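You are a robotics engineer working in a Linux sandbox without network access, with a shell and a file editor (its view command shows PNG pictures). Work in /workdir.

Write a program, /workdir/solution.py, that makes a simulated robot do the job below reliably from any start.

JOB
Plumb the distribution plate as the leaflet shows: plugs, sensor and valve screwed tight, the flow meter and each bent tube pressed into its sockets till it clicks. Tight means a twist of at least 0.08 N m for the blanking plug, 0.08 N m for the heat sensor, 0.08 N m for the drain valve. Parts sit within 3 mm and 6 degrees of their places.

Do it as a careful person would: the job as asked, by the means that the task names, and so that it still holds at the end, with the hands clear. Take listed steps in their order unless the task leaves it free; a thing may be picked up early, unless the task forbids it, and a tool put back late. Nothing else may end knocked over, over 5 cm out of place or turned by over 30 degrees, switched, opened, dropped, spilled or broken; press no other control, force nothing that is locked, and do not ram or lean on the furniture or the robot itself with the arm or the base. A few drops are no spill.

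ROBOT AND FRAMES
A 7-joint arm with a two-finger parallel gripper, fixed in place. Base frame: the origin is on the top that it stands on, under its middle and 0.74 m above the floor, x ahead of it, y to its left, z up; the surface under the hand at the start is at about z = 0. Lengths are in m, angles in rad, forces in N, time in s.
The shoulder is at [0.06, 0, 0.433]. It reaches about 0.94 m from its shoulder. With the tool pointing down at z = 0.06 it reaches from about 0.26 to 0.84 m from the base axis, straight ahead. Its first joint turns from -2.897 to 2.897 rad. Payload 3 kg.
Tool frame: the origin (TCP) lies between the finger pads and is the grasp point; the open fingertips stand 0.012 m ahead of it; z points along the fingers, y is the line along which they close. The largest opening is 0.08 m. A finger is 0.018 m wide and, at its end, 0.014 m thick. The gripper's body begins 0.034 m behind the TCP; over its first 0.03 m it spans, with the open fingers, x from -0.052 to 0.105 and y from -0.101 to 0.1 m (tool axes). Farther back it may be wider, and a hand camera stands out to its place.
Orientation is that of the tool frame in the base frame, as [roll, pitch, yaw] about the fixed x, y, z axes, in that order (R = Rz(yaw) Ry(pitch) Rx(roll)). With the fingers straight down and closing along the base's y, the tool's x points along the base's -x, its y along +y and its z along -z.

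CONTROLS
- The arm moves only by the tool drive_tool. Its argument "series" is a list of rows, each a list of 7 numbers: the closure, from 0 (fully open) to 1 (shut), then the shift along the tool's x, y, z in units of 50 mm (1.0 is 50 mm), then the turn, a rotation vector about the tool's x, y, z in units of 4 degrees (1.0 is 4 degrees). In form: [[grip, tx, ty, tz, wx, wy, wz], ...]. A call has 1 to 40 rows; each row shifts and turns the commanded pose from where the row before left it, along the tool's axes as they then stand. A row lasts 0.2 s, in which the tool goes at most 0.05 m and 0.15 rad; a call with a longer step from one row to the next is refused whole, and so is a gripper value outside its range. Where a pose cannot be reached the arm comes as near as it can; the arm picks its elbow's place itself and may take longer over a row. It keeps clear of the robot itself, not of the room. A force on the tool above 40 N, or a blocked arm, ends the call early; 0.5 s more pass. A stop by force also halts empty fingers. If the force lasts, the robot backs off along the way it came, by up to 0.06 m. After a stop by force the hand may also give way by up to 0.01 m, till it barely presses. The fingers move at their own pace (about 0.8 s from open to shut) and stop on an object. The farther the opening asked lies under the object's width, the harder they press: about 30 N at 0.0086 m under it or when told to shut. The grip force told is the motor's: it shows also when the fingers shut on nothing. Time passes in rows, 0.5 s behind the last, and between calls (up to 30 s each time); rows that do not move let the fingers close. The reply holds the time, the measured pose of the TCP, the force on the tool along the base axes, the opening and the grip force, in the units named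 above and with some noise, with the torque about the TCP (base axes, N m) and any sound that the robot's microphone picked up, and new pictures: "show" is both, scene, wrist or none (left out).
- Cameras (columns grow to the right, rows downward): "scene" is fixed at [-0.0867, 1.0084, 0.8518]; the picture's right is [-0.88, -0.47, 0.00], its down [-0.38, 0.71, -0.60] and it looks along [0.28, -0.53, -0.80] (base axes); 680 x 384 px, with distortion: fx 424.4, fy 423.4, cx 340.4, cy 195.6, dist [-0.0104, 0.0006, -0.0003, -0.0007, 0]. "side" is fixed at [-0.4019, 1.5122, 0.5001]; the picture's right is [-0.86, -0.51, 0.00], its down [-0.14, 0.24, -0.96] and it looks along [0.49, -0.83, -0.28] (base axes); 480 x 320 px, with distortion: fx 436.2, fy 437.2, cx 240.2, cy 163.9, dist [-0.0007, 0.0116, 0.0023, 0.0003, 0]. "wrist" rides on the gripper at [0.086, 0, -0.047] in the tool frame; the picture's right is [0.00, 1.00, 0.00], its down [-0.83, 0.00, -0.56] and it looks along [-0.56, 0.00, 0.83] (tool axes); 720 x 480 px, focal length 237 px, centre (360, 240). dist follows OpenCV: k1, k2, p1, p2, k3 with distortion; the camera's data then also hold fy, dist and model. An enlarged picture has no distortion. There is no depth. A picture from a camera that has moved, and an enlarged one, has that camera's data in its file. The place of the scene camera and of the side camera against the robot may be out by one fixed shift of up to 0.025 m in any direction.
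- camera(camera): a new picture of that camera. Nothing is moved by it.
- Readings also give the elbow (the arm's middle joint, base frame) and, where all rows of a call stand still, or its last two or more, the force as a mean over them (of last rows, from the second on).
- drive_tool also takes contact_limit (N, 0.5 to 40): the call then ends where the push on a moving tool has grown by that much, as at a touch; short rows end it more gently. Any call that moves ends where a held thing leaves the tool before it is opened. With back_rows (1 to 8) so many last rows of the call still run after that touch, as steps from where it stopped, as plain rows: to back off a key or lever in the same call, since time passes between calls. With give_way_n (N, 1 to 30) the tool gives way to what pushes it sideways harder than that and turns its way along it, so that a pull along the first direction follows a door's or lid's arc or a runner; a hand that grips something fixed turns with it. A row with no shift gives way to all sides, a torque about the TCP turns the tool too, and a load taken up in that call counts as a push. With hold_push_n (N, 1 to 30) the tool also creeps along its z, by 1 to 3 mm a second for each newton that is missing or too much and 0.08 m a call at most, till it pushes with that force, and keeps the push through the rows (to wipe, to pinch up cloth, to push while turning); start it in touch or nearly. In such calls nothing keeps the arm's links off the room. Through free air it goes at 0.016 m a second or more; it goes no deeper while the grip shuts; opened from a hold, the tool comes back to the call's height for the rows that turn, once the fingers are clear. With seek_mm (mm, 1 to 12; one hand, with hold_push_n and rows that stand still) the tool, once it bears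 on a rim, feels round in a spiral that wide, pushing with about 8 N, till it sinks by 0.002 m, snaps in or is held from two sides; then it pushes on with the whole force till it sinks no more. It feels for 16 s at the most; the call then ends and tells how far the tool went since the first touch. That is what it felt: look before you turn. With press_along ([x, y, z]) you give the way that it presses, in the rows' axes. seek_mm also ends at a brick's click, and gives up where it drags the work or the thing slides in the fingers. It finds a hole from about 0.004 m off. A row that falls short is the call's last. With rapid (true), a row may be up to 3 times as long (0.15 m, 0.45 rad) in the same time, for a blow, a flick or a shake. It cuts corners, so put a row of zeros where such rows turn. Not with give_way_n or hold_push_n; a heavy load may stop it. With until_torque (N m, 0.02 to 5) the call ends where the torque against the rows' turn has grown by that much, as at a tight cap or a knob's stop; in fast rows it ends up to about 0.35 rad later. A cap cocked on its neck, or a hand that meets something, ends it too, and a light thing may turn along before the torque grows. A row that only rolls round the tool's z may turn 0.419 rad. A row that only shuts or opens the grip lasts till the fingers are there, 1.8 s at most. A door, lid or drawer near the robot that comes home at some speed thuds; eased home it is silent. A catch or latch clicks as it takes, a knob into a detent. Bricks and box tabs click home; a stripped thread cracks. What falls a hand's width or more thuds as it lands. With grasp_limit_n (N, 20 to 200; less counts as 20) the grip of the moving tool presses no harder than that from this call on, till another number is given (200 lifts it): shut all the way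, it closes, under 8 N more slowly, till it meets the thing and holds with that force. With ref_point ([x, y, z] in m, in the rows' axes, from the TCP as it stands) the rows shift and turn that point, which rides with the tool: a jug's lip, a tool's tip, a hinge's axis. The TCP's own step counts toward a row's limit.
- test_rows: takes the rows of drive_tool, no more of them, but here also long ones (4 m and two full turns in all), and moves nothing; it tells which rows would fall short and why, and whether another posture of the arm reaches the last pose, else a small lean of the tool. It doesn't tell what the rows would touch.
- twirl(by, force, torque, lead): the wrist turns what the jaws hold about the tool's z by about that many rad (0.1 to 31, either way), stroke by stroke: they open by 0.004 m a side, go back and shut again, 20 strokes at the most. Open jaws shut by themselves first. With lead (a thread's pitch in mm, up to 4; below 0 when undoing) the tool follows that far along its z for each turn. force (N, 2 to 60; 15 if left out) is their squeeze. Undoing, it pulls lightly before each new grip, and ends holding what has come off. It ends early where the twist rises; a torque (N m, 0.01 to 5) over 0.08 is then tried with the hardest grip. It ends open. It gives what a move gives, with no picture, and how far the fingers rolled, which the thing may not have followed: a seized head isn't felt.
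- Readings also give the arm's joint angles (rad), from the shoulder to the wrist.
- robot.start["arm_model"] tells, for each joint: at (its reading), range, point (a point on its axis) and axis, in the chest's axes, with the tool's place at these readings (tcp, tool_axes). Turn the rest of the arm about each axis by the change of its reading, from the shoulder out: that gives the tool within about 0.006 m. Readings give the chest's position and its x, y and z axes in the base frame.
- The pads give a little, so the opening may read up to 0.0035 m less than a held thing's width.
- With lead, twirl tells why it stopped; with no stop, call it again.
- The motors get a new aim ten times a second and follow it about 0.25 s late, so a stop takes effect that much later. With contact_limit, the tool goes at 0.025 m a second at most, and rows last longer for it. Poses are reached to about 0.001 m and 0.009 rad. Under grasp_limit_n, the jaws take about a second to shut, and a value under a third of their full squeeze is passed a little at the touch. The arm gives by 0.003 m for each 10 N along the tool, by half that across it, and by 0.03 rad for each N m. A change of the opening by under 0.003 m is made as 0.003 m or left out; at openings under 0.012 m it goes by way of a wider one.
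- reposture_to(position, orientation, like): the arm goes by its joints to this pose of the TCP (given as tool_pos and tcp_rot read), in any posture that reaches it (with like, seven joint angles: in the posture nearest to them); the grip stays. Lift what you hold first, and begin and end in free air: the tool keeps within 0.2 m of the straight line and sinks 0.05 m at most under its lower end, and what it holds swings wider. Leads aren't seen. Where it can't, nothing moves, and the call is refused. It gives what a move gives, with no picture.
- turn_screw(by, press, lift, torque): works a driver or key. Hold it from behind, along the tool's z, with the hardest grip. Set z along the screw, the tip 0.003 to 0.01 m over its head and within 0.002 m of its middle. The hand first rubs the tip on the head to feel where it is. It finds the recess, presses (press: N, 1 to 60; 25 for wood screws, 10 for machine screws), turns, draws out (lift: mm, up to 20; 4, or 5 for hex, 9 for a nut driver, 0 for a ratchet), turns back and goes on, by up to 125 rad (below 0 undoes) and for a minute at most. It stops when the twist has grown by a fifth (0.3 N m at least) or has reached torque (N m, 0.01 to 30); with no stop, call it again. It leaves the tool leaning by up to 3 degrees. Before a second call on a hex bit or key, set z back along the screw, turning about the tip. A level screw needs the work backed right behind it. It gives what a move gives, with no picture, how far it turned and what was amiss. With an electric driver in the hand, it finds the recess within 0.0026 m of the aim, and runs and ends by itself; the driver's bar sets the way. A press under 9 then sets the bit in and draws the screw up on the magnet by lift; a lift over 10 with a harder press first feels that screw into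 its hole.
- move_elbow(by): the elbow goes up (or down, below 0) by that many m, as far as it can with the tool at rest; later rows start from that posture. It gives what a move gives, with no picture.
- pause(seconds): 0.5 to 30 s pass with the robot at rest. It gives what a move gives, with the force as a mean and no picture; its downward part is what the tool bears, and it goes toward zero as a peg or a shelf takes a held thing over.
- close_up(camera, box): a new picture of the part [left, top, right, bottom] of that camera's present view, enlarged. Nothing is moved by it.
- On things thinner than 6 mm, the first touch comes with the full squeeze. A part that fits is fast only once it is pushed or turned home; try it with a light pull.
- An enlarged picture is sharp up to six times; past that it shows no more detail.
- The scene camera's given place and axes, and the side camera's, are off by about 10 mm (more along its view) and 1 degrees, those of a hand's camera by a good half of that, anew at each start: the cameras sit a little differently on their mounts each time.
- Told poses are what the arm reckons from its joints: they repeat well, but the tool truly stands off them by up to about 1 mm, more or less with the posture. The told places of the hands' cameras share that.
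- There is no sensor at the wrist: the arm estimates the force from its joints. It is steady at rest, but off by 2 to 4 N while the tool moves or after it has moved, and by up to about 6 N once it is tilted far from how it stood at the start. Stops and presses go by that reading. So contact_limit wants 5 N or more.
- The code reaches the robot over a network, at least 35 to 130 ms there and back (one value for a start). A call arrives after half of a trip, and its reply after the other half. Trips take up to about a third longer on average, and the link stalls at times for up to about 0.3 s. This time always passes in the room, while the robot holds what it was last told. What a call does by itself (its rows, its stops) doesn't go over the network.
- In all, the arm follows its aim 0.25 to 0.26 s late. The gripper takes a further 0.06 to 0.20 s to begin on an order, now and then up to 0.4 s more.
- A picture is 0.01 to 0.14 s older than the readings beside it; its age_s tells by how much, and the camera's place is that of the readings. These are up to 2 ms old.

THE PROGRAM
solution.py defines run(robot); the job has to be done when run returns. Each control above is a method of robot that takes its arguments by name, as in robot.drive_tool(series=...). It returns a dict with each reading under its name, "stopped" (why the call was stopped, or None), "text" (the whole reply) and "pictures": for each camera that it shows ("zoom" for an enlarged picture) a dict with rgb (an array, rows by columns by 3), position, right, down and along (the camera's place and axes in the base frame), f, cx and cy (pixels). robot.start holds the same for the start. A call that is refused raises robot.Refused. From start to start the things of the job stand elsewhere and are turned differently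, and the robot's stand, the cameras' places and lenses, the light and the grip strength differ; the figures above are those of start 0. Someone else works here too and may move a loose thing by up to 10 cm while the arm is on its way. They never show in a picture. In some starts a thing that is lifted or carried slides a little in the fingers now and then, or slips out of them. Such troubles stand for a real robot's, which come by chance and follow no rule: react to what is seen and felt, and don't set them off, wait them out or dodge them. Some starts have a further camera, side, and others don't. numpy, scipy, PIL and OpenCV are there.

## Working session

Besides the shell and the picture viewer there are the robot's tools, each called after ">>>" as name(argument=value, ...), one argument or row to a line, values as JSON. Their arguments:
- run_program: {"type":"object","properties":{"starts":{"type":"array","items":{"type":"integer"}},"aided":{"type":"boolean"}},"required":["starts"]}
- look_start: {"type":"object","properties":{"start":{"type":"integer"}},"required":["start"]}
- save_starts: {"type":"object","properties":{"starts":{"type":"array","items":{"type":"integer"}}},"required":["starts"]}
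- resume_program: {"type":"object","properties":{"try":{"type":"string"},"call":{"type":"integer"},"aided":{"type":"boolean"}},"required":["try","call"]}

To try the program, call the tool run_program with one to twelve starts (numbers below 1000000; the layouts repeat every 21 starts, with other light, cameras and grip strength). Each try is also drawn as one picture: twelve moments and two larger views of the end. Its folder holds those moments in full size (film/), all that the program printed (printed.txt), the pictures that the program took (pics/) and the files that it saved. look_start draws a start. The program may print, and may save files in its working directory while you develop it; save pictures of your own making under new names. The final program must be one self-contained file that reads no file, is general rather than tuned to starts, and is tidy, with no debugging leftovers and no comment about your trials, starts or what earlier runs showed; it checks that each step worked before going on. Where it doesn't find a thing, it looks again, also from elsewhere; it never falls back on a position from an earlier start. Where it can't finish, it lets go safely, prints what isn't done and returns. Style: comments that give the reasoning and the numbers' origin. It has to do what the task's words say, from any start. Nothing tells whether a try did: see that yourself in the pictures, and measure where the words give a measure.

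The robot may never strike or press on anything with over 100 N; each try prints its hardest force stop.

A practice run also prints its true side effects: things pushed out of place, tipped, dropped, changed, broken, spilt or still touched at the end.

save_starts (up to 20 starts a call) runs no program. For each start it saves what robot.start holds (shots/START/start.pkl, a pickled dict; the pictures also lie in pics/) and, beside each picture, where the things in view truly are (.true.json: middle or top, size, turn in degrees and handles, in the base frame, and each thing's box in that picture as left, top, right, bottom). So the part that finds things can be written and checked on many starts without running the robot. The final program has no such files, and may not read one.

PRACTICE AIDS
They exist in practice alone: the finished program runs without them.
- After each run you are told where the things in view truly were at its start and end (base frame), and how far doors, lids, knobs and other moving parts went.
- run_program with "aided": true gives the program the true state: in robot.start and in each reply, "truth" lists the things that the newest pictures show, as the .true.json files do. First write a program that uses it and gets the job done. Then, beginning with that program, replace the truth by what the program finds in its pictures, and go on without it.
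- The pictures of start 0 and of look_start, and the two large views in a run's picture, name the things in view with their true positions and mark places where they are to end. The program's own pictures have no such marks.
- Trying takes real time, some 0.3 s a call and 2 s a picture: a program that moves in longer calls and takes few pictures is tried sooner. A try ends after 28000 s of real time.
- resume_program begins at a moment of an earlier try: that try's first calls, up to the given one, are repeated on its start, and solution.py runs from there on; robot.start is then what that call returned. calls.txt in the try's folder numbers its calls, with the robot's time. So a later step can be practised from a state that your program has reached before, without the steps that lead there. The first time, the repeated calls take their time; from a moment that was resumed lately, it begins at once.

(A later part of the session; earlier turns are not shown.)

```bash
cd /workdir; cat src/30_view.py src/35_shape.py src/38_track.py
```

```text
# ------------------------------------------------------------------------------------------------
# Pictures, and the plate as a calibration target
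# ------------------------------------------------------------------------------------------------

# The hand's camera in the tool frame, as the robot's description gives it.
CAMERA = frame(rot(-Y * 0.5962) @ rot(Z * np.pi / 2), [0.086, 0, -0.0475])
FOCAL, CENTRE, PICTURE = 236.6, np.array([360, 240]), np.array([720, 480])
TONE = np.float32([1.5, 0.004, 0.01])


class Seat:
    """How the hand's camera truly sits, and how the arm's error makes pictures drift with their height."""

    def __init__(self, error=np.zeros(8)):
        self.camera, self.drift = CAMERA @ nudge(error), np.r_[error[6:8], 0]

    def place(self, hand):
        pose = hand @ self.camera
        return shifted(pose, self.drift * (pose[2, 3] - 0.12))      # the camera works about 0.12 m up


class View:
    """A picture with the pose of its camera and, for the hand's camera, the hand's pose and opening."""

    def __init__(self, picture, pose, hand=None, opening=OPEN):
        self.rgb, self.f = picture['rgb'], picture['f']
        self.size = np.array(self.rgb.shape[1::-1])
        self.centre = np.array([picture['cx'], picture['cy']]) - 0.5
        self.pose, self.hand, self.opening = pose, hand, opening

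    @property
    def eye(self):
        return self.pose[:3, 3]

    # What is derived from the picture is kept in bytes, since dozens of views are held at a time.

    @cached_property
    def smooth(self):
        return cv2.GaussianBlur(self.rgb, (0, 0), 1.0)

    @cached_property
    def faint(self):
        """The edge energy that barely counts. Blank table fills much of any picture, so its lower quartile is grain."""
        return np.float32(12 * np.percentile(gradients(self.smooth)[1][::4, ::4], 25) + 4)

    @cached_property
    def edges(self):
        """The edge field about a level of 128, and that level as a third channel, which is 0 outside the picture."""
        return cv2.convertScaleAbs(cv2.merge([edge_field(self.smooth, self.faint), np.zeros(self.size[::-1], np.float32)]),
                                   alpha=127, beta=128)

    @cached_property
    def soft_edges(self):
        """The edges blurred by 1.2 mm on the table."""
        return cv2.GaussianBlur(self.edges, (0, 0), 0.0012 * self.f / self.eye[2])

    @cached_property
    def tones(self):
        """Hue in degrees, saturation and value, in steps of TONE, after the table is made a grey of value 1."""
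        few = self.smooth[::6, ::6].reshape(-1, 3).astype(np.float32)
        pale = few[np.ptp(few, axis=1) <= np.maximum(0.22 * few.max(1), np.percentile(np.ptp(few, axis=1), 10))]
        grey = np.median(pale[pale.sum(1) >= np.median(pale.sum(1))], 0)
        return cv2.convertScaleAbs(cv2.cvtColor(self.smooth / (grey + np.float32(1)), cv2.COLOR_RGB2HSV) / TONE)

    def reduced(self, by):
        """The same view with fewer pixels."""
        size = 12 * max(1, round(self.size[0] / max(by, 1) / 12)) * self.size // self.size[0]
        by = self.size[0] / size[0]
        cx, cy = (self.centre + 0.5) / by
        picture = {'rgb': cv2.resize(self.rgb, size.tolist(), interpolation=cv2.INTER_AREA), 'f': self.f / by}
        return View({**picture, 'cx': cx, 'cy': cy}, self.pose, self.hand, self.opening)

    def grained(self, point, grain):
        """The same view with pixels no finer than grain at the point, since edge scores depend on their size."""
        return self.reduced(grain * self.f / length(point - self.eye))

    def pixels(self, points):
        q = (points - self.eye) @ self.pose[:3, :3]
        return q[..., :2] / np.maximum(q[..., 2:], 1e-3) * self.f + self.centre

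    def shows(self, uv, margin=0):
        return ((uv >= margin) & (uv <= self.size - 1 - margin)).all(-1)

    def overhead(self, image, T, xs, ys, z=0.0):
        """The image as it falls on the plane z of frame T, sampled at the evenly spaced xs, ys."""
        grid = np.array([[xs[1] - xs[0], 0, xs[0]], [0, ys[1] - ys[0], ys[0]], [0, 0, z], [0, 0, 1]])
        lens = np.array([[self.f, 0, self.centre[0]], [0, self.f, self.centre[1]], [0, 0, 1]])
        return cv2.warpPerspective(image, lens @ (inv(self.pose) @ T @ grid)[:3], (len(xs), len(ys)),
                                   flags=cv2.INTER_LINEAR | cv2.WARP_INVERSE_MAP)


def sample(image, uv, how=cv2.INTER_LINEAR):
    """Samples at an (n, m, 2) array of pixels; 0 outside the image."""
    return cv2.remap(image, uv.astype(np.float32), None, how)


def sample_edges(edges, uv):
    """The edge field at the pixels, and 1 for those within the picture."""
    values = sample(edges, uv) * np.float32(1 / 128)
    return values[..., :2] - values[..., 2:], values[..., 2]


def gradients(image):
    """The colour gradient as a vector at twice its angle, and its energy."""
    gx, gy = cv2.Scharr(image, cv2.CV_32F, 1, 0, scale=1 / 32), cv2.Scharr(image, cv2.CV_32F, 0, 1, scale=1 / 32)
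    xx, yy, xy = (cv2.transform(product, np.ones((1, 3))) for product in (gx * gx, gy * gy, gx * gy))
    return cv2.merge([xx - yy, 2 * xy]), xx + yy


def edge_field(image, faint):
    """Edges as vectors at twice their angle: as long as 1 for any clear edge, and 0 on average in clutter."""
    vectors, energy = gradients(image)
    return vectors / (energy + faint)[..., None]


def channel_stencil(res, yaw):
    """The blue channels of a plate turned by yaw, drawn at res m a pixel."""
    fine, R = res / 4, rot(Z * yaw)
    half = np.ceil(abs(R[:2, :2]) @ [0.15, 0.1] / res).astype(int)
    image = np.zeros(8 * half[::-1] + 4, np.uint8)
    at = {n: tuple(np.round((R @ node(n))[:2] / fine + 4 * half + 1.5).astype(int).tolist()) for n in NODES}
    for a, b in CHANNELS:
        cv2.line(image, at[a], at[b], 255, int(2 * CHANNEL_HALF_WIDTH / fine))
    for n in NODES:
        cv2.circle(image, at[n], int(SOCKET_RADIUS / fine), 0, -1)
    return cv2.resize(image, None, fx=0.25, fy=0.25, interpolation=cv2.INTER_AREA).astype(np.float32), half


def match_plate(view, around, reach, yaws, res):
    """Correlates the picture with the channels' pattern near a pose. Gives the score and the pose."""
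    rgb = view.rgb.astype(np.float32)
    blue = (rgb[..., 2] - rgb[..., 0]) / (rgb.sum(-1) + 60)
    blue = np.clip(blue - cv2.GaussianBlur(blue, (0, 0), view.f * 0.04), -0.05, 0.1)
    axis = np.arange(-reach - 0.19, reach + 0.19, res)
    top = view.overhead(blue, around, axis, axis, PLATE_TOP)
    top += 0.004 * (np.indices(top.shape).sum(0) % 2)      # a faint chequer keeps blank areas from scoring
    best = -1.0, around
    for yaw in yaws:
        stencil, half = channel_stencil(res, yaw)
        _, score, _, at = cv2.minMaxLoc(cv2.matchTemplate(top, stencil, cv2.TM_CCOEFF_NORMED))
        if score > best[0]:
            best = score, around @ frame(rot(Z * yaw), [*axis[at + half], 0])
    return best


def search_plate(view):
    """The plate anywhere within the arm's reach."""
    _, rough = match_plate(view, frame(p=[*SHOULDER, 0]), 0.75, np.arange(0, 360, 5) * DEG, 0.005)
    return match_plate(view, rough, 0.02, np.arange(-4, 5) * DEG, 0.002)


def channel_borders():
    """Points on the long sides of the blue channels, with their outward normals."""
    points, normals = [], []
    for a, b in CHANNELS:
        a, b = node(a, PLATE_TOP), node(b, PLATE_TOP)
        along = unit(b - a)
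        for s in np.arange(0.002, length(b - a), 0.003):
            for normal in np.cross(Z, along), np.cross(along, Z):
                points.append(a + s * along + CHANNEL_HALF_WIDTH * normal)
                normals.append(normal)
    return np.array(points), np.array(normals)


def measure_channels(view, plate, reach):
    """Finds the channels' borders within reach pixels: model points, pixels and pixel normals."""
    points, normals = channel_borders()
    sight = put(inv(plate), view.eye) - points
    nodes = np.array([node(n)[:2] for n in NODES])
    keep = np.ones(len(points), bool)
    for height in np.linspace(0, SOCKET_TOP - PLATE_TOP, 5):        # not behind a socket
        passing = (points + sight * height / sight[:, 2:])[:, None, :2]
        keep &= length(passing - nodes).min(1) > SOCKET_RADIUS + 0.0025
    uv = view.pixels(put(plate, points))
    keep &= view.shows(uv, reach + 4)
    points, normals, uv = points[keep], normals[keep], uv[keep]
    if len(points) == 0:
        return points, uv, uv
    along = unit(view.pixels(put(plate, points + 1e-3 * np.cross(normals, Z))) - uv)
    across = along[:, ::-1] * [1, -1]
    across *= np.sign(((view.pixels(put(plate, points + 1e-3 * normals)) - uv) * across).sum(1))[:, None]
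    image = view.rgb[..., 2] - np.float32(0.4) * view.rgb[..., 0]
    s = np.arange(-reach - 1, reach + 1.1, 0.5)
    line = uv[:, None] + across[:, None] * s[:, None]
    profile = np.mean([sample(image, line + k * along[:, None]) for k in (-1.5, -0.5, 0.5, 1.5)], 0)
    offset, height = peaks(profile[:, :-2] - profile[:, 2:], s[1:-1])
    good = height > 4
    return points[good], (uv + across * offset[:, None])[good], across[good]


def peaks(curves, s):
    """Place (by a parabola through the top) and height of each row's maximum; 0 high at a row's end."""
    i = curves[:, 1:-1].argmax(1) + 1
    a, b, c = (curves[np.arange(len(i)), i + k] for k in (-1, 0, 1))
    offset = 0.5 * (a - c) / np.minimum(a - 2 * b + c, -1e-6)
    return s[i] + np.clip(offset, -1, 1) * (s[1] - s[0]), np.where((b >= a) & (b >= c), b, 0)


def misfit(view, plate, marks):
    points, uv, across = marks
    return ((view.pixels(put(plate, points)) - uv) * across).sum(1)


def track_plate(view, plate, reaches, sigma):
    """Fits the plate's pose in one picture; sigma holds its six coordinates near the given pose."""
    step, marks = np.zeros(6), None
    for reach in reaches:
        marks = measure_channels(view, plate @ nudge(step), reach)
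        if len(marks[0]) < 20:
            return plate, None
        fit = least_squares(lambda s: np.r_[misfit(view, plate @ nudge(s), marks), s / sigma], step,
                            loss='cauchy', f_scale=reach / 5, x_scale=1e-3)
        step = fit.x
    good = abs(fit.fun[:-6]) < 0.8
    return plate @ nudge(step), [m[good] for m in marks] if good.mean() > 0.5 else None


def adjust(seen, plate, start):
    """The camera's seat and the plate's pose that explain the marks of all pictures best."""
    # The seat is off by some mm and half a degree; the plate is level on the table at z = 0.
    sigma = np.array([0.005, 0.005, 0.01, 0.009, 0.009, 0.009, 0.005, 0.005, 1, 1, 0.0004, 0.001, 0.001, 1])

    def residuals(x):
        parts, seat = [x / sigma], Seat(x)
        for view, marks in seen:
            view.pose = seat.place(view.hand)
            # A picture's marks share the arm's error of about 0.4 pixels, so they count as six readings.
            parts.append(misfit(view, plate @ nudge(x[8:]), marks) / 0.4 * np.sqrt(6 / max(len(marks[0]), 100)))
        return np.concatenate(parts)

    return least_squares(residuals, start, x_scale=1e-3).x


def calibrate(views, plate):
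    """Solves for the camera's true seat on the hand and the plate's pose together."""
    loose, tight = np.array([0.02] * 3 + [0.03] * 3), np.array([0.001] * 3 + [0.003] * 3)
    seen = []
    for view in views:
        score, guess = match_plate(view, plate, 0.03, np.arange(-3, 4) * DEG, 0.002)
        _, marks = track_plate(view, guess, (5, 3, 2), loose)
        if score > 0.35 and marks is not None and len(marks[0]) > 100:
            seen.append((view, marks))
    if len(seen) < 3:
        raise Trouble('the plate shows in too few pictures')
    x = adjust(seen, plate, np.zeros(14))
    seen = []
    for view in views:                  # with the first estimate, glimpses of the plate count too
        view.pose = Seat(x).place(view.hand)
        _, marks = track_plate(view, plate @ nudge(x[8:]), (6, 3, 2), tight)
        if marks is not None and len(marks[0]) > 30:
            seen.append((view, marks))
    x = adjust(seen, plate, x)
    seat, plate = Seat(x), plate @ nudge(x[8:])
    for view in views:
        view.pose = seat.place(view.hand)
    if len(seen) < 5 or np.median([np.median(abs(misfit(view, plate, marks))) for view, marks in seen]) > 0.8:
        raise Trouble('the pictures of the plate disagree')
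    return seat, plate

# ------------------------------------------------------------------------------------------------
# Shapes: boxes and rods that tell distances and hide things, and the lines that show in a picture
# ------------------------------------------------------------------------------------------------


def box(low, high, T=np.eye(4)):
    low, high = np.array(low, float), np.array(high, float)
    return T @ frame(p=(low + high) / 2), abs(high - low) / 2, False


def rod(a, b, radius):
    a, b = np.array(a, float), np.array(b, float)
    along = unit(b - a)
    return frame(swing(Z, along if along[2] >= 0 else -along), (a + b) / 2), [radius, radius, length(b - a) / 2], True


def spaced(a, b, gap):
    """The middles of equal steps from a to b, none longer than gap."""
    a, b = np.asarray(a, float), np.asarray(b, float)
    n = max(1, int(np.ceil(np.linalg.norm(b - a) / gap)))
    return a + np.multiply.outer((np.arange(n) + 0.5) / n, b - a)


class Shape:
    """A union of boxes and rods."""

    def __init__(self, pieces):
        self.frames, self.half, self.round = (np.array(column) for column in zip(*pieces))
        back = np.array([inv(T) for T in self.frames])
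        self.turn, self.offset = back[:, :3, :3].reshape(-1, 3).T, back[:, :3, 3]
        reach = np.einsum('kij,kj->ki', abs(self.frames[:, :3, :3]), self.half)
        self.low, self.high = (self.frames[:, :3, 3] - reach).min(0), (self.frames[:, :3, 3] + reach).max(0)

    def local(self, points):
        return (points @ self.turn).reshape(len(points), -1, 3) + self.offset

    def distance(self, points):
        """Signed distance of each point from the surface."""
        q = abs(self.local(points))
        q[:, self.round, 0] = np.hypot(q[:, self.round, 0], q[:, self.round, 1])
        q -= self.half
        q[:, self.round, 1] = -1
        return (length(np.maximum(q, 0)) + np.minimum(q.max(2), 0)).min(1)

    def hides(self, points, eye, slack=0.0004):
        """Whether the line from each point to the eye (or to its own) runs through the shape, deeper than slack."""
        origin = self.local(points)
        way = self.local(eye.reshape(-1, 3)) - origin + 1e-12
        half = self.half - slack
        ends = (np.array([-half, half])[:, None] - origin) / way
        enter, leave = ends.min(0).max(2), ends.max(0).min(2)
        a, b = (way[..., :2] ** 2).sum(2), (way * origin)[..., :2].sum(2)
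        root = np.sqrt(np.maximum(b * b - a * ((origin[..., :2] ** 2).sum(2) - half[:, 0] ** 2), 0))
        enter = np.where(self.round, np.maximum(enter, (-b - root) / a), enter)
        leave = np.where(self.round, np.minimum(leave, (-b + root) / a), leave)
        return (np.maximum(enter, 0) < np.minimum(leave, 1)).any(1)

    def skin(self, gap):
        """Points all over the surface, at most gap apart."""
        points = []
        for T, half, is_round in zip(self.frames, self.half, self.round):
            grid = np.stack(np.meshgrid(*[np.linspace(-1, 1, int(2 * h / gap) + 2) for h in half]), -1).reshape(-1, 3)
            grid = grid[abs(grid).max(1) == 1]
            if is_round:
                grid[:, :2] = unit(grid[:, :2]) * abs(grid[:, :2]).max(1, keepdims=True)
            points.append(put(T, grid * half))
        points = np.concatenate(points)
        return points[self.distance(points) > -0.0005]


# A line of an outline is a row of point, tangent and radius. With a radius it stands for one side
# of a round bar, which the eye sees at a place that depends on where it is.
LINE_GAP = 0.002


def lines(points, tangents, radius=0.0):
    tangents = np.broadcast_to(tangents, points.shape)
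    return np.concatenate([np.c_[points, tangents, np.full(len(points), r)] for r in sorted({radius, -radius})])


def straight(a, b, radius=0.0):
    return lines(spaced(a, b, LINE_GAP), unit(np.subtract(b, a)), radius)


def circle(centre, radius):
    angle = spaced(0, 2 * np.pi, LINE_GAP / radius)
    out = np.c_[np.cos(angle), np.sin(angle), 0 * angle]
    return lines(centre + radius * out, np.cross(Z, out))


def box_edges(low, high, radius=0.0):
    corners = np.stack(np.meshgrid(*zip(np.add(low, radius), np.subtract(high, radius))), -1).reshape(-1, 3)
    return np.concatenate([straight(a, b, radius) for a in corners for b in corners
                           if (a != b).sum() == 1 and (b >= a).all()])


class Model:
    """A shape with its outline."""

    def __init__(self, pieces, outline=(np.zeros((0, 7)),)):
        self.shape, self.outline = Shape(pieces), np.concatenate(outline)

    def contour(self, eye):
        """The outline's points and tangents that show from the eye, and how long each looks."""
        points, tangents, radius = self.outline[:, :3], self.outline[:, 3:6], self.outline[:, 6:]
        side = np.cross(tangents, eye - points)
        sine = np.clip(radius / (length(side)[:, None] + 1e-9), -1, 1)
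        points = points + radius * (unit(side) * np.sqrt(1 - sine ** 2) + np.cross(unit(side), tangents) * sine)
        seen = ~self.shape.hides(points, eye)
        return points[seen], tangents[seen], (length(side) / length(eye - points))[seen]


def balanced(weight, normals):
    """Weights that let many parallel lines count for less, since any long edge matches them all."""
    return weight / np.sqrt(np.exp(((normals @ normals.T) ** 2 - 1) / 0.15) @ weight + 3)


def turned(profile, at=np.zeros(3)):
    """Pieces and outline of a lathe part, from rows of radius, lower and upper height."""
    pieces, outline = [], []
    for radius, low, high in profile:
        low, high = at + Z * low, at + Z * high
        pieces.append(rod(low, high, radius))
        outline += [straight(low, high, radius), circle(low, radius), circle(high, radius)]
    return pieces, outline


def bent(corners, radius, bend):
    """Pieces and outline of a tube along right-angled corners, which are rounded with the bend's radius."""
    path = [corners[0]]
    for before, corner, after in zip(corners, corners[1:], corners[2:]):
        u, v = unit(corner - before), unit(after - corner)
        path += [corner + bend * (v - u + u * np.sin(a) - v * np.cos(a)) for a in np.linspace(0, np.pi / 2, 6)]
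    path.append(corners[-1])
    spans = list(zip(path, path[1:]))
    return ([rod(a, b, radius) for a, b in spans],
            [straight(a, b, radius) for a, b in spans] + [circle(path[0], radius), circle(path[-1], radius)])


def fingers(opening):
    """The two fingers in the tool frame: the tip as described, the slanting root as it shows in pictures."""
    pieces = []
    for side in 1, -1:
        T = frame(rot(Z * np.pi * (side < 0)), Y * side * opening / 2)
        pieces += [box([-0.009, 0, -0.007], [0.009, 0.014, 0.012], T),
                   box([-0.0105, -0.006, -0.021], [0.0105, 0.006, 0], T @ frame(rot(X * 0.5), [0, 0.011, -0.005])),
                   box([-0.0105, 0.012, -0.034], [0.0105, 0.027, -0.021], T)]
    return pieces


# The hand's body, the box on its back, the camera with its bracket, and the wrist.
PALM = [box([-0.02, -0.102, -0.11], [0.02, 0.102, -0.034]), box([-0.032, -0.08, -0.11], [0.032, 0.08, -0.06]),
        box([-0.053, -0.016, -0.09], [-0.02, 0.016, -0.043]),
        box([-0.014, -0.014, -0.027], [0.014, 0.014, -0.001], CAMERA),
        box([0.02, -0.014, -0.1], [0.1, 0.014, -0.065]), rod([0, 0, -0.11], [0, 0, -0.16], 0.046),
        rod([0, 0, -0.16], [0, 0, -0.3], 0.058)]

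# ------------------------------------------------------------------------------------------------
# Fitting a model's outline to the edges in pictures
# ------------------------------------------------------------------------------------------------


def doubled(normals):
    x, y = normals[..., 0], normals[..., 1]
    return np.stack([x * x - y * y, 2 * x * y], -1) / (x * x + y * y + 1e-12)[..., None]


def edge_curves(model, T, view, hidden, offsets):
    """Samples the edge strength across the model's outline, at offsets in m.

    Gives the curves, their weights, and how a step of the pose and a shift of the picture move each.
    """
    points, tangents, weight = model.contour(put(inv(T), view.eye))
    uv = view.pixels(put(T, points))
    seen = view.shows(uv, 6) & (put(inv(view.pose) @ T, points)[:, 2] > 0.02)
    seen[seen] = ~hidden(put(T, points[seen]), view)
    points, tangents, weight, uv = points[seen], tangents[seen], weight[seen], uv[seen]
    if len(points) == 0:
        return np.zeros((0, len(offsets))), weight, np.zeros((0, 8))
    across = unit(np.cross(tangents, put(inv(T), view.eye) - points))
    along = view.pixels(put(T, points + 0.0005 * tangents)) - uv
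    normal = unit(along[:, ::-1] * [1, -1])
    scale = ((view.pixels(put(T, points + 0.001 * across)) - uv) * normal).sum(1) / 0.001
    line = uv[:, None] + (normal * scale[:, None])[:, None] * offsets[:, None]
    field = np.mean([sample_edges(view.edges, line + k * along[:, None])[0] for k in (-1.2, -0.4, 0.4, 1.2)], 0)
    slopes = np.c_[across, np.cross(points, across), across @ T[:3, :3].T @ view.pose[:3, :2]]
    return (field * doubled(normal)[:, None]).sum(2), weight, slopes


def fit_outline(model, T, views, hidden, sigma, reach=0.002, wobble=0.0005, pivot=np.eye(4)):
    """Moves the pose till the outline lies on edges, starting with those within about reach.

    sigma tells how well the pose's six coordinates are known, in the frame pivot of the model. The
    arm's error lets each picture but the last one shift by about wobble. Gives the pose and, for each
    view, the edge strength summed along the outline and the most that this sum could be.
    """
    start, shifts = T, np.zeros((len(views), 2))
    back = pivot[:3, :3].T
    in_pivot = np.block([[back, back @ np.cross(pivot[:3, 3], np.eye(3))], [0 * back, back]])
    stiffness = block_diag(in_pivot.T / np.square(sigma) @ in_pivot,
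                           np.diag(np.repeat([wobble] * (len(views) - 1) + [1e-6], 2) ** -2))
    for width in np.geomspace(reach, 0.00035, 5):
        offsets = np.linspace(-1, 1, 61) * (3 * width + 2 * wobble)
        parts = [edge_curves(model, T, view, hidden, offsets) for view in views]
        curves, weight, slopes = (np.concatenate(column) for column in zip(*parts))
        owner = np.repeat(np.arange(len(views)), [len(part[1]) for part in parts])
        J = np.zeros((len(owner), 3 + len(views), 2))
        J[:, :3], J[np.arange(len(owner)), 3 + owner] = slopes[:, :6].reshape(-1, 3, 2), slopes[:, 6:]
        J = J.reshape(len(owner), len(stiffness))
        change = inv(start) @ T
        moved = np.r_[change[:3, 3], rotvec(change[:3, :3]), 0 * shifts.ravel()]
        step = np.r_[np.zeros(6), shifts.ravel()]
        for _ in range(12):
            near = np.maximum(curves, 0) ** 2 * np.exp(-0.5 * ((offsets - (J @ step)[:, None]) / width) ** 2)
            mass = near.sum(1) * (offsets[1] - offsets[0])
            target = near @ offsets / (near.sum(1) + 1e-9)
            # Neighbouring lines share their errors, so ten of them count as one reading.
            w = weight * mass / (mass + 0.0003) / (10 * width ** 2)
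            step = np.linalg.solve(J.T @ (J * w[:, None]) + stiffness, J.T @ (w * target) - stiffness @ moved)
        T, shifts = T @ nudge(step[:6]), step[6:].reshape(-1, 2)
    near = np.exp(-0.5 * ((offsets - (J @ step)[:, None]) / 0.0003) ** 2) + 1e-9
    strength = (curves * near).sum(1) / near.sum(1)
    weight = np.concatenate([balanced(part[1], part[2][:, :3]) for part in parts])
    return T, np.bincount(owner, strength * weight, len(views)), np.bincount(owner, weight, len(views))
```

```bash
cd /workdir; cat src/40_parts.py src/45_world.py src/55_motion.py
```

```text
# ------------------------------------------------------------------------------------------------
# The parts. Each has its frame between its feet, z up. Sizes were fitted to close pictures.
# ------------------------------------------------------------------------------------------------

TUBE_RADIUS, BEND_RADIUS = 0.00675, 0.0169
STUB = (0.0063, 0, 0.0047)      # the thread of a screwed part
SEATED = 0.0284                 # height of a part's foot once it is home


ROUGH = 1.0                     # the cost of a hold in which the part will shift as the fingers close


class Kind(Model):
    """A sort of part.

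    Its colour shows at the points in marks. bars are points and directions along which it has two
    parallel edges, at the distance radius on either side. holds are frames, widths and costs for the
    fingers. turns are the poses that look the same; a part with one foot is round and screwed in.
    """

    def __init__(self, name, pieces, outline, colour, marks, radius, bars, holds, feet, turns):
        super().__init__(pieces, outline)
        self.name, self.colour, self.marks, self.radius = name, colour, np.array(marks), radius
        self.bars, self.holds, self.feet, self.screwed = bars, holds, np.array(feet), len(feet) == 1
        self.turns = np.array([frame(rot(Z * 2 * np.pi * k / turns)) for k in range(turns)])
        self.middle = (self.shape.low + self.shape.high) / 2
        self.size = length(self.shape.high - self.middle)
        self.skin = self.shape.skin(0.005)

    @cached_property
    def rests(self):
        """The poses in which it stays on a table, from the most upright on.

        These are the faces of its hull from which its weight would not sink if it tipped by 5 degrees.
        """
        downs = ConvexHull(self.skin).equations[:, :3]
        if self.screwed:
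            downs[:, :2] = np.outer(length(downs[:, :2]), [0, 1])
        poses = np.array([frame(swing(down + 1e-9 * Y, -Z)) for down in downs])
        poses[:, 2, 3] = -(poses[:, 2, :3] @ self.skin.T).min(1)
        about = self.skin - self.skin.mean(0)
        ups = [Z] + [rot(Z * k * np.pi / 4) @ rot(X * 5 * DEG) @ Z for k in range(8)]
        heights = np.array([-(up @ poses[:, :3, :3] @ about.T).min(1) for up in ups])
        stable = np.flatnonzero(heights[0] < heights.min(0) + 0.00012)
        return poses[spread_out(downs, stable[np.argsort(downs[stable, 2])], 0.3, 8)]

    @cached_property
    def looks(self):
        """Directions all round; for each, 48 contour points with their tangents, and the contour's worth."""
        k = np.arange(160) + 0.5
        z, angle = 1 - k / 80, k * np.pi * (3 - np.sqrt(5))
        directions = np.c_[np.sqrt(1 - z * z) * np.cos(angle), np.sqrt(1 - z * z) * np.sin(angle), z]
        rows, worth = [], []
        for direction in directions:
            points, tangents, weight = self.contour(self.middle + 0.3 * direction)
            weight = balanced(weight, unit(np.cross(tangents, direction)))
            pick = np.searchsorted(np.cumsum(weight), (np.arange(48) + 0.5) / 48 * weight.sum())
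            rows.append(np.r_[points[pick], tangents[pick]])
            worth.append(weight.sum())
        return directions, np.array(rows, np.float32), np.array(worth)


def hold(point, axis, across, width, cost=0.0):
    """A hold: the fingers close across, and the part may still roll about the axis."""
    return frame(np.c_[axis, across, np.cross(axis, across)], point), width, cost


def fitting(name, profile, bore, colour, marks, waists):
    pieces, outline = turned([STUB] + profile)
    outline += [circle(Z * profile[-1][2], bore)] if bore else []
    bars = [bar for radius, low, high in profile if radius > 0.008
            for bar in ((Z * (low + high) / 2, Z), (Z * (low + high) / 2, X), (Z * high, X))]
    holds = [hold(Z * z, Z, X, width) for z, width in waists]
    # In a narrow gap the fingers can only close along the gap, however the part lies.
    skin = Shape(pieces).skin(0.002)
    for slant in np.array([-90, -68, -45, -22, 22, 45, 68, 90]) * DEG:
        across, _, axis = rot(Y * slant).T
        low, high = (skin @ across).min(), (skin @ across).max()
        holds.append(hold(axis * (skin @ axis).mean() + across * (low + high) / 2, axis, across, high - low, ROUGH))
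    return Kind(name, pieces, outline, colour, np.outer(marks, Z), 0.009, bars, holds, [np.zeros(3)], 24)


def feet_frame(a, b):
    """The frame, on the plate, of a part that stands in sockets a and b."""
    a, b = node(a, SEATED), node(b, SEATED)
    return frame(rot(Z * np.arctan2(*(b - a)[1::-1])), (a + b) / 2)


def tube(colour, height, *nodes):
    corners = put(inv(feet_frame(nodes[0], nodes[-1])), [node(nodes[0], SEATED)] +
                  [node(n, SEATED + height) for n in nodes] + [node(nodes[-1], SEATED)])
    pieces, outline = bent(corners, TUBE_RADIUS, BEND_RADIUS)
    marks, bars, holds = [], [], []
    for a, b in zip(corners, corners[1:]):
        along, span = unit(b - a), length(b - a)
        marks += list(spaced(a + along * 0.012, b - along * 0.012, 0.015))
        bars += [(point, along) for point in spaced(a + along * 0.015, b - along * 0.015, 0.006)]
        if abs(along[2]) < 0.5:                     # the pads keep to the straight part
            side, spots = np.cross(along, Z), [(a + b) / 2 + along * s for s in np.arange(-9, 10) * 0.01
                                               if abs(s) <= span / 2 - BEND_RADIUS - 0.004]
        else:
            side, spots = X, [a * [1, 1, 0] + Z * z for z in height - BEND_RADIUS - np.array([0, 0.004, 0.012, 0.024])
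                              if z > 0.015]
        holds += [hold(spot, along, rot(along * roll) @ side, 2 * TUBE_RADIUS)
                  for spot in spots for roll in np.arange(48) * 7.5 * DEG]
    if colour == 'silver':          # its legs mirror whatever they stand on
        marks = [mark for mark in marks if mark[2] > height - 0.001]
    return Kind(colour + ' tube', pieces, outline, colour, marks, TUBE_RADIUS, bars, holds, corners[[0, -1]],
                2 if len(nodes) == 2 else 1)


def flow_meter():
    low, high, rounding = np.array([-0.036, -0.014, 0.0195]), np.array([0.036, 0.014, 0.0414]), 0.0022
    pieces = [box(low + rounding * (1 - axis), high - rounding * (1 - axis)) for axis in (X, Y, Z)]
    outline = [box_edges(low, high, rounding), circle(Z * 0.0418, 0.0125)]
    for x in -PITCH / 2, PITCH / 2:
        peg = turned([(TUBE_RADIUS, 0, low[2])], X * x)
        pieces, outline = pieces + peg[0], outline + peg[1]
    marks = [[x, 0, 0.031] for x in (-0.028, -0.022, 0.022, 0.028)]
    bars = [(np.array([x, y, z]), X) for x in np.arange(-4, 5) * 0.006 for y, z in ((0, 0.04), (0, 0.021), (0.012, 0.0305))]
    middle, (long, wide, thick) = (low + high) / 2, high - low
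    holds = [row for side in (1, -1) for row in
             [hold(middle + X * x + Z * z, X, Y * side, wide) for x in np.arange(-2, 3) * 0.012 for z in (0, 0.005)] +
             [hold(middle, Y, X * side, long, 0.2), hold(middle, X, Z * side, thick, 0.2)]]
    return Kind('flow meter', pieces, outline, 'black', marks, 0.0125, bars, holds, np.outer([-0.5, 0.5], X * PITCH), 2)


PLUG = fitting('blanking plug', [(0.0091, 0.0047, 0.0157)], 0.003, 'steel', [0.008, 0.013], [(0.009, 0.018), (0.012, 0.018)])
SENSOR = fitting('heat sensor', [(0.0085, 0.0047, 0.015), (0.0059, 0.015, 0.028)], 0,
                 'blue', [0.023, 0.026], [(0.009, 0.017), (0.012, 0.017), (0.022, 0.012)])
VALVE = fitting('drain valve', [(0.0096, 0.0047, 0.015), (0.0103, 0.015, 0.0306), (0.0059, 0.0306, 0.0377)], 0.0038,
                'gold', [0.01, 0.02, 0.03], [(0.018, 0.0206), (0.023, 0.0206), (0.028, 0.0206)])
METER = flow_meter()
TUBES = [('blue', 0.0403, (4, 0), (4, 2)), ('white', 0.0403, (1, 1), (2, 2)), ('red', 0.0403, (0, 3), (1, 3)),
         ('green', 0.0623, (0, 1), (3, 2)), ('gold', 0.0623, (3, 1), (5, 2)),
         ('silver', 0.0843, (2, 3), (5, 1)), ('orange', 0.0843, (0, 2), (1, 2), (1, 0))]

# The leaflet's steps in their order: a sort of part and its place on the plate.
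STEPS = ([(kind, frame(p=node(port, SEATED))) for kind, port in
          [(PLUG, (0, 0)), (PLUG, (3, 0)), (PLUG, (5, 3)), (VALVE, (5, 0)), (SENSOR, (2, 0))]] +
         [(METER, feet_frame((3, 3), (4, 3)))] + [(tube(*row), feet_frame(row[2], row[-1])) for row in TUBES])
KINDS = list(dict.fromkeys(kind for kind, _ in STEPS))

# ------------------------------------------------------------------------------------------------
# What stands on the table
# ------------------------------------------------------------------------------------------------


class Thing:
    """A model at a pose."""

    def __init__(self, model, pose):
        self.model, self.pose = model, pose


def distance(things, points, most=0.02):
    """How far each point is from the things, up to most."""
    flat = points.reshape(-1, 3)
    gap = np.full(len(flat), float(most))
    for thing in things:
        shape = thing.model.shape
        local = put(inv(thing.pose), flat)
        near = np.flatnonzero(((local > shape.low - most) & (local < shape.high + most)).all(1))
        for chunk in batches(near, 4000):
            gap[chunk] = np.minimum(gap[chunk], shape.distance(local[chunk]))
    return gap.reshape(points.shape[:-1])


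def clearance(things, points, most=0.02):
    """How far each point is from the things and from the table, up to most."""
    return np.minimum(distance(things, points, most), points[..., 2])


def hides(things, points, eye):
    """Which points the things hide from the eye."""
    behind = np.zeros(len(points), bool)
    for thing in things if len(points) else ():
        back = inv(thing.pose)
        behind |= thing.model.shape.hides(put(back, points), put(back, eye))
    return behind


def screen(things):
    """A test for the points that the things or the hand hide from a view."""
    return lambda points, view: hides([Thing(Model(fingers(view.opening) + PALM[:1]), view.hand), *things], points, view.eye)


def plate_model():
    pieces, outline = [box([-0.15, -0.1, 0], [0.15, 0.1, PLATE_TOP])], []
    for side in 1, -1:                  # the brackets that hold it down
        pieces += [box([side * 0.15, y - 0.012, 0], [side * 0.166, y + 0.012, 0.003]) for y in (0.07, -0.07)]
    for n in NODES:                     # the rim, and the bore at the bottom of its chamfer
        radius, top, bore, depth = (PORT_RADIUS, PORT_TOP, 0.0057, 0.001) if n in PORTS else \
            (SOCKET_RADIUS, SOCKET_TOP, 0.0071, 0.0018)
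        pieces.append(rod(node(n, PLATE_TOP), node(n, top - depth), radius))
        outline += [circle(node(n, top - 0.0004), radius), circle(node(n, top - depth), bore)]
    points, normals = channel_borders()
    return Model(pieces, outline + [lines(points, np.cross(Z, normals))])


def board(size, extra=()):
    low, high = np.array(size) * [-0.5, -0.5, 0], np.array(size) * [0.5, 0.5, 1]
    edges = box_edges(low, high)
    return Model([box(low, high), *extra], [edges[edges[:, 2] > 0]])


def leaflet_model():
    """A sheet that leans back from its foot on the x axis: its edges, panel lines and the view from above."""
    face = frame(rot(X * 62 * DEG))
    along = [(-0.21, 0.21, 0), (-0.2, 0.2, 0.007), (-0.2, 0.2, 0.094), (0.083, 0.185, 0.009), (0.083, 0.185, 0.078)]
    upward = [(x, 0, 0.15) for x in (-0.21, -0.067, 0.068, 0.21)] + [(x, 0.009, 0.078) for x in (0.083, 0.185)]
    ends = [[[a, y, 0], [b, y, 0]] for a, b, y in along] + [[[x, a, 0], [x, b, 0]] for x, a, b in upward]
    return Model([box([-0.21, 0, -0.16], [0.21, 0.302, 0], face)], [straight(*put(face, pair)) for pair in ends])


PLATE, LEAFLET = plate_model(), leaflet_model()
# The wooden racks lie square to the plate. One has a post that props up the orange tube.
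BOARDS = [board([0.184, 0.22, 0.02]), board([0.19, 0.16, 0.02], [rod([0.075, 0.018, 0.02], [0.075, 0.018, 0.084], 0.005)]),
          board([0.2, 0.036, 0.01])]
# The bench ends at a wall, 0.41 m behind the plate's middle.
WALL = Model([box([-2, 0.41, 0], [2, 1, 2])])
# The slab that the robot is bolted to, its pedestal, the robot's foot and its mast, in the base frame.
STAND = Thing(Model([box([-0.25, -0.1305, 0.065], [0.1475, 0.2165, 0.102]), rod([-0.01, 0.045, 0], [-0.01, 0.045, 0.07], 0.125),
                     rod([0.04, 0, 0.1], [0.04, 0, 0.3], 0.095), rod([-0.2, 0.16, 0.1], [-0.2, 0.16, 1], 0.07)]), np.eye(4))

# ------------------------------------------------------------------------------------------------
# Moving through free air
# ------------------------------------------------------------------------------------------------

NO_LOAD = np.zeros((0, 3))
FINGER_SKIN = Shape(fingers(0.01)).skin(0.005)
PALM_SKIN = np.concatenate([skin[(skin[:, 2] > -0.065) == front] for front in (True, False)
                            for skin in [Shape(PALM).skin(0.01 if front else 0.02)]])


def finger_skin(opening):
    """Points on the fingers at an opening, or at each of many."""
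    return FINGER_SKIN + np.multiply.outer(np.asarray(opening) / 2 - 0.005, np.sign(FINGER_SKIN[:, 1:2]) * Y)


def least_gap(things, hands, points, most=0.03):
    """For each hand pose, how near the points that ride on the hand come to anything."""
    hands = np.asarray(hands)
    return clearance(things, points @ hands[:, :3, :3].transpose(0, 2, 1) + hands[:, None, :3, 3], most).min(1)


def wrist_clear(arm, things, postures):
    """Whether wrist and forearm, which reach up to 0.1 m from their middles, touch nothing.

    The robot keeps them off its own stand by itself.
    """
    return clearance([thing for thing in things if thing is not STAND], arm.joints.forward(postures)[2], 0.11).min(1) > 0.1


def room_at(arm, things, hands):
    """The joints' room at each pose of the hand; below 0 where the arm cannot be, and little where it has to fold."""
    hands = np.asarray(hands)
    postures, room = arm.joints.solve(hands)
    room = np.where(wrist_clear(arm, things, postures), room, -1)
    near = (room < 0.05) & (length(hands[:, :2, 3] - SHOULDER) < 0.33)
    if near.any():
        room[near] = np.where(arm.joints.reach_folded(hands[near]), 0.05, room[near])
    return room


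def between(poses, gap=0.02):
    """Poses along straight moves, so close that no point of the hand jumps by much more than gap."""
    dense = [poses[0]]
    for A, B in zip(poses, poses[1:]):
        shift, turn = B[:3, 3] - A[:3, 3], rotvec(B[:3, :3] @ A[:3, :3].T)
        n = int((length(shift) + 0.12 * length(turn)) / gap) + 1
        dense += [frame(rot(turn * k / n) @ A[:3, :3], A[:3, 3] + shift * k / n) for k in range(1, n + 1)]
    return dense


def way_up(arm, things, T, height):
    """Two poses on the way from T to the height: straight up as far as the arm can, then to where it has room."""
    column = [shifted(T, Z * rise) for rise in np.arange(height - T[2, 3], 0, -0.02)] + [T]
    inward = np.r_[unit(T[:2, 3] - SHOULDER), 0] * np.sign(0.55 - polar(T)[0])      # the arm is at ease 0.55 m out
    level = [shifted(column[0], inward * s) for s in np.arange(0, 0.17, 0.02)]
    top = column[np.argmax(np.r_[room_at(arm, things, column)[:-1], 0] >= 0)]
    return top, level[np.argmax(arm.joints.solve(level)[1] > 0.03)]


def travel(arm, goal, things, load=NO_LOAD):
    """Takes the hand up, over and down to the goal, by the lowest way that is clear.

    load holds the points of what is carried. A carried part stays low, so that it would not fall far;
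    the empty hand stays above the tallest part, since parts may have been moved since they were seen.
    """
    points = np.r_[PALM_SKIN, finger_skin(arm.width), load]
    hanging = max(-(points @ T[2, :3]).min() for T in (arm.pose, goal))
    lowest = hanging + (0.05 if len(load) else 0.12)
    for height in np.arange(max(lowest, min(arm.pose[2, 3], goal[2, 3])), 0.5, 0.02):
        (top, here), (over, there) = way_up(arm, things, arm.pose, height), way_up(arm, things, goal, height)
        (final,), room = arm.joints.solve([there])
        if room[0] < 0 or least_gap(things, between([top, here]) + between([there, over]), points).min() < 0.004:
            continue
        # Rows are the more exact way, but they let the elbow wander; a move by the joints puts it back.
        (now,), _ = arm.joints.solve([here], arm.posture)
        swept = np.linspace(now, final, int(abs(final - now).sum() / 0.06) + 2)
        by_joints = (least_gap(things, arm.joints.forward(swept)[0], points).min() >= 0.025 and
                     wrist_clear(arm, things, swept).all())
        if by_joints and not len(load) and go_by_joints(arm, [top, here], there, final, [over, goal]):
            return
        path = [here, *arc(here, there)]
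        if (least_gap(things, between(path), points).min() >= 0.015 and room_at(arm, things, between(path, 0.06)).min() >= 0
                and arm.reaches([top, *path, over, goal])):
            return go(arm, [top, *path, over, goal])
        if by_joints and len(load) and go_by_joints(arm, [top, here], there, final, [over, goal]):
            return
    raise Trouble('no clear way to a pose')


def go(arm, poses, step=0.045, rest=1):
    """A move that nothing is expected to stop."""
    if not arm.follow(poses, step, rest):
        raise Trouble(f"the arm was stopped: {arm.reply['stopped']}")


def go_by_joints(arm, up, there, posture, down):
    if apart(up[-1], arm.pose)[0] > 0.002:
        go(arm, up)
    if not arm.reposture(there, posture):
        return False
    if apart(down[-1], there)[0] > 0.002:
        if not arm.reaches(down):
            raise Trouble('a pose is out of reach')
        go(arm, down)
    return True


def feel(arm, pose, limit=10):
    """Goes slowly to the pose, and stops at a touch. Tells whether it got there.

    The force reading jumps by some N when the arm sets off, so only a second stop at the same place counts.
    """
    last = np.inf
    for _ in range(5):
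        if arm.follow([pose], 0.003, contact_limit=limit):
            return True
        left = apart(arm.pose, pose)[0]
        if left > last - 0.001:
            break
        last = left
    return False
```

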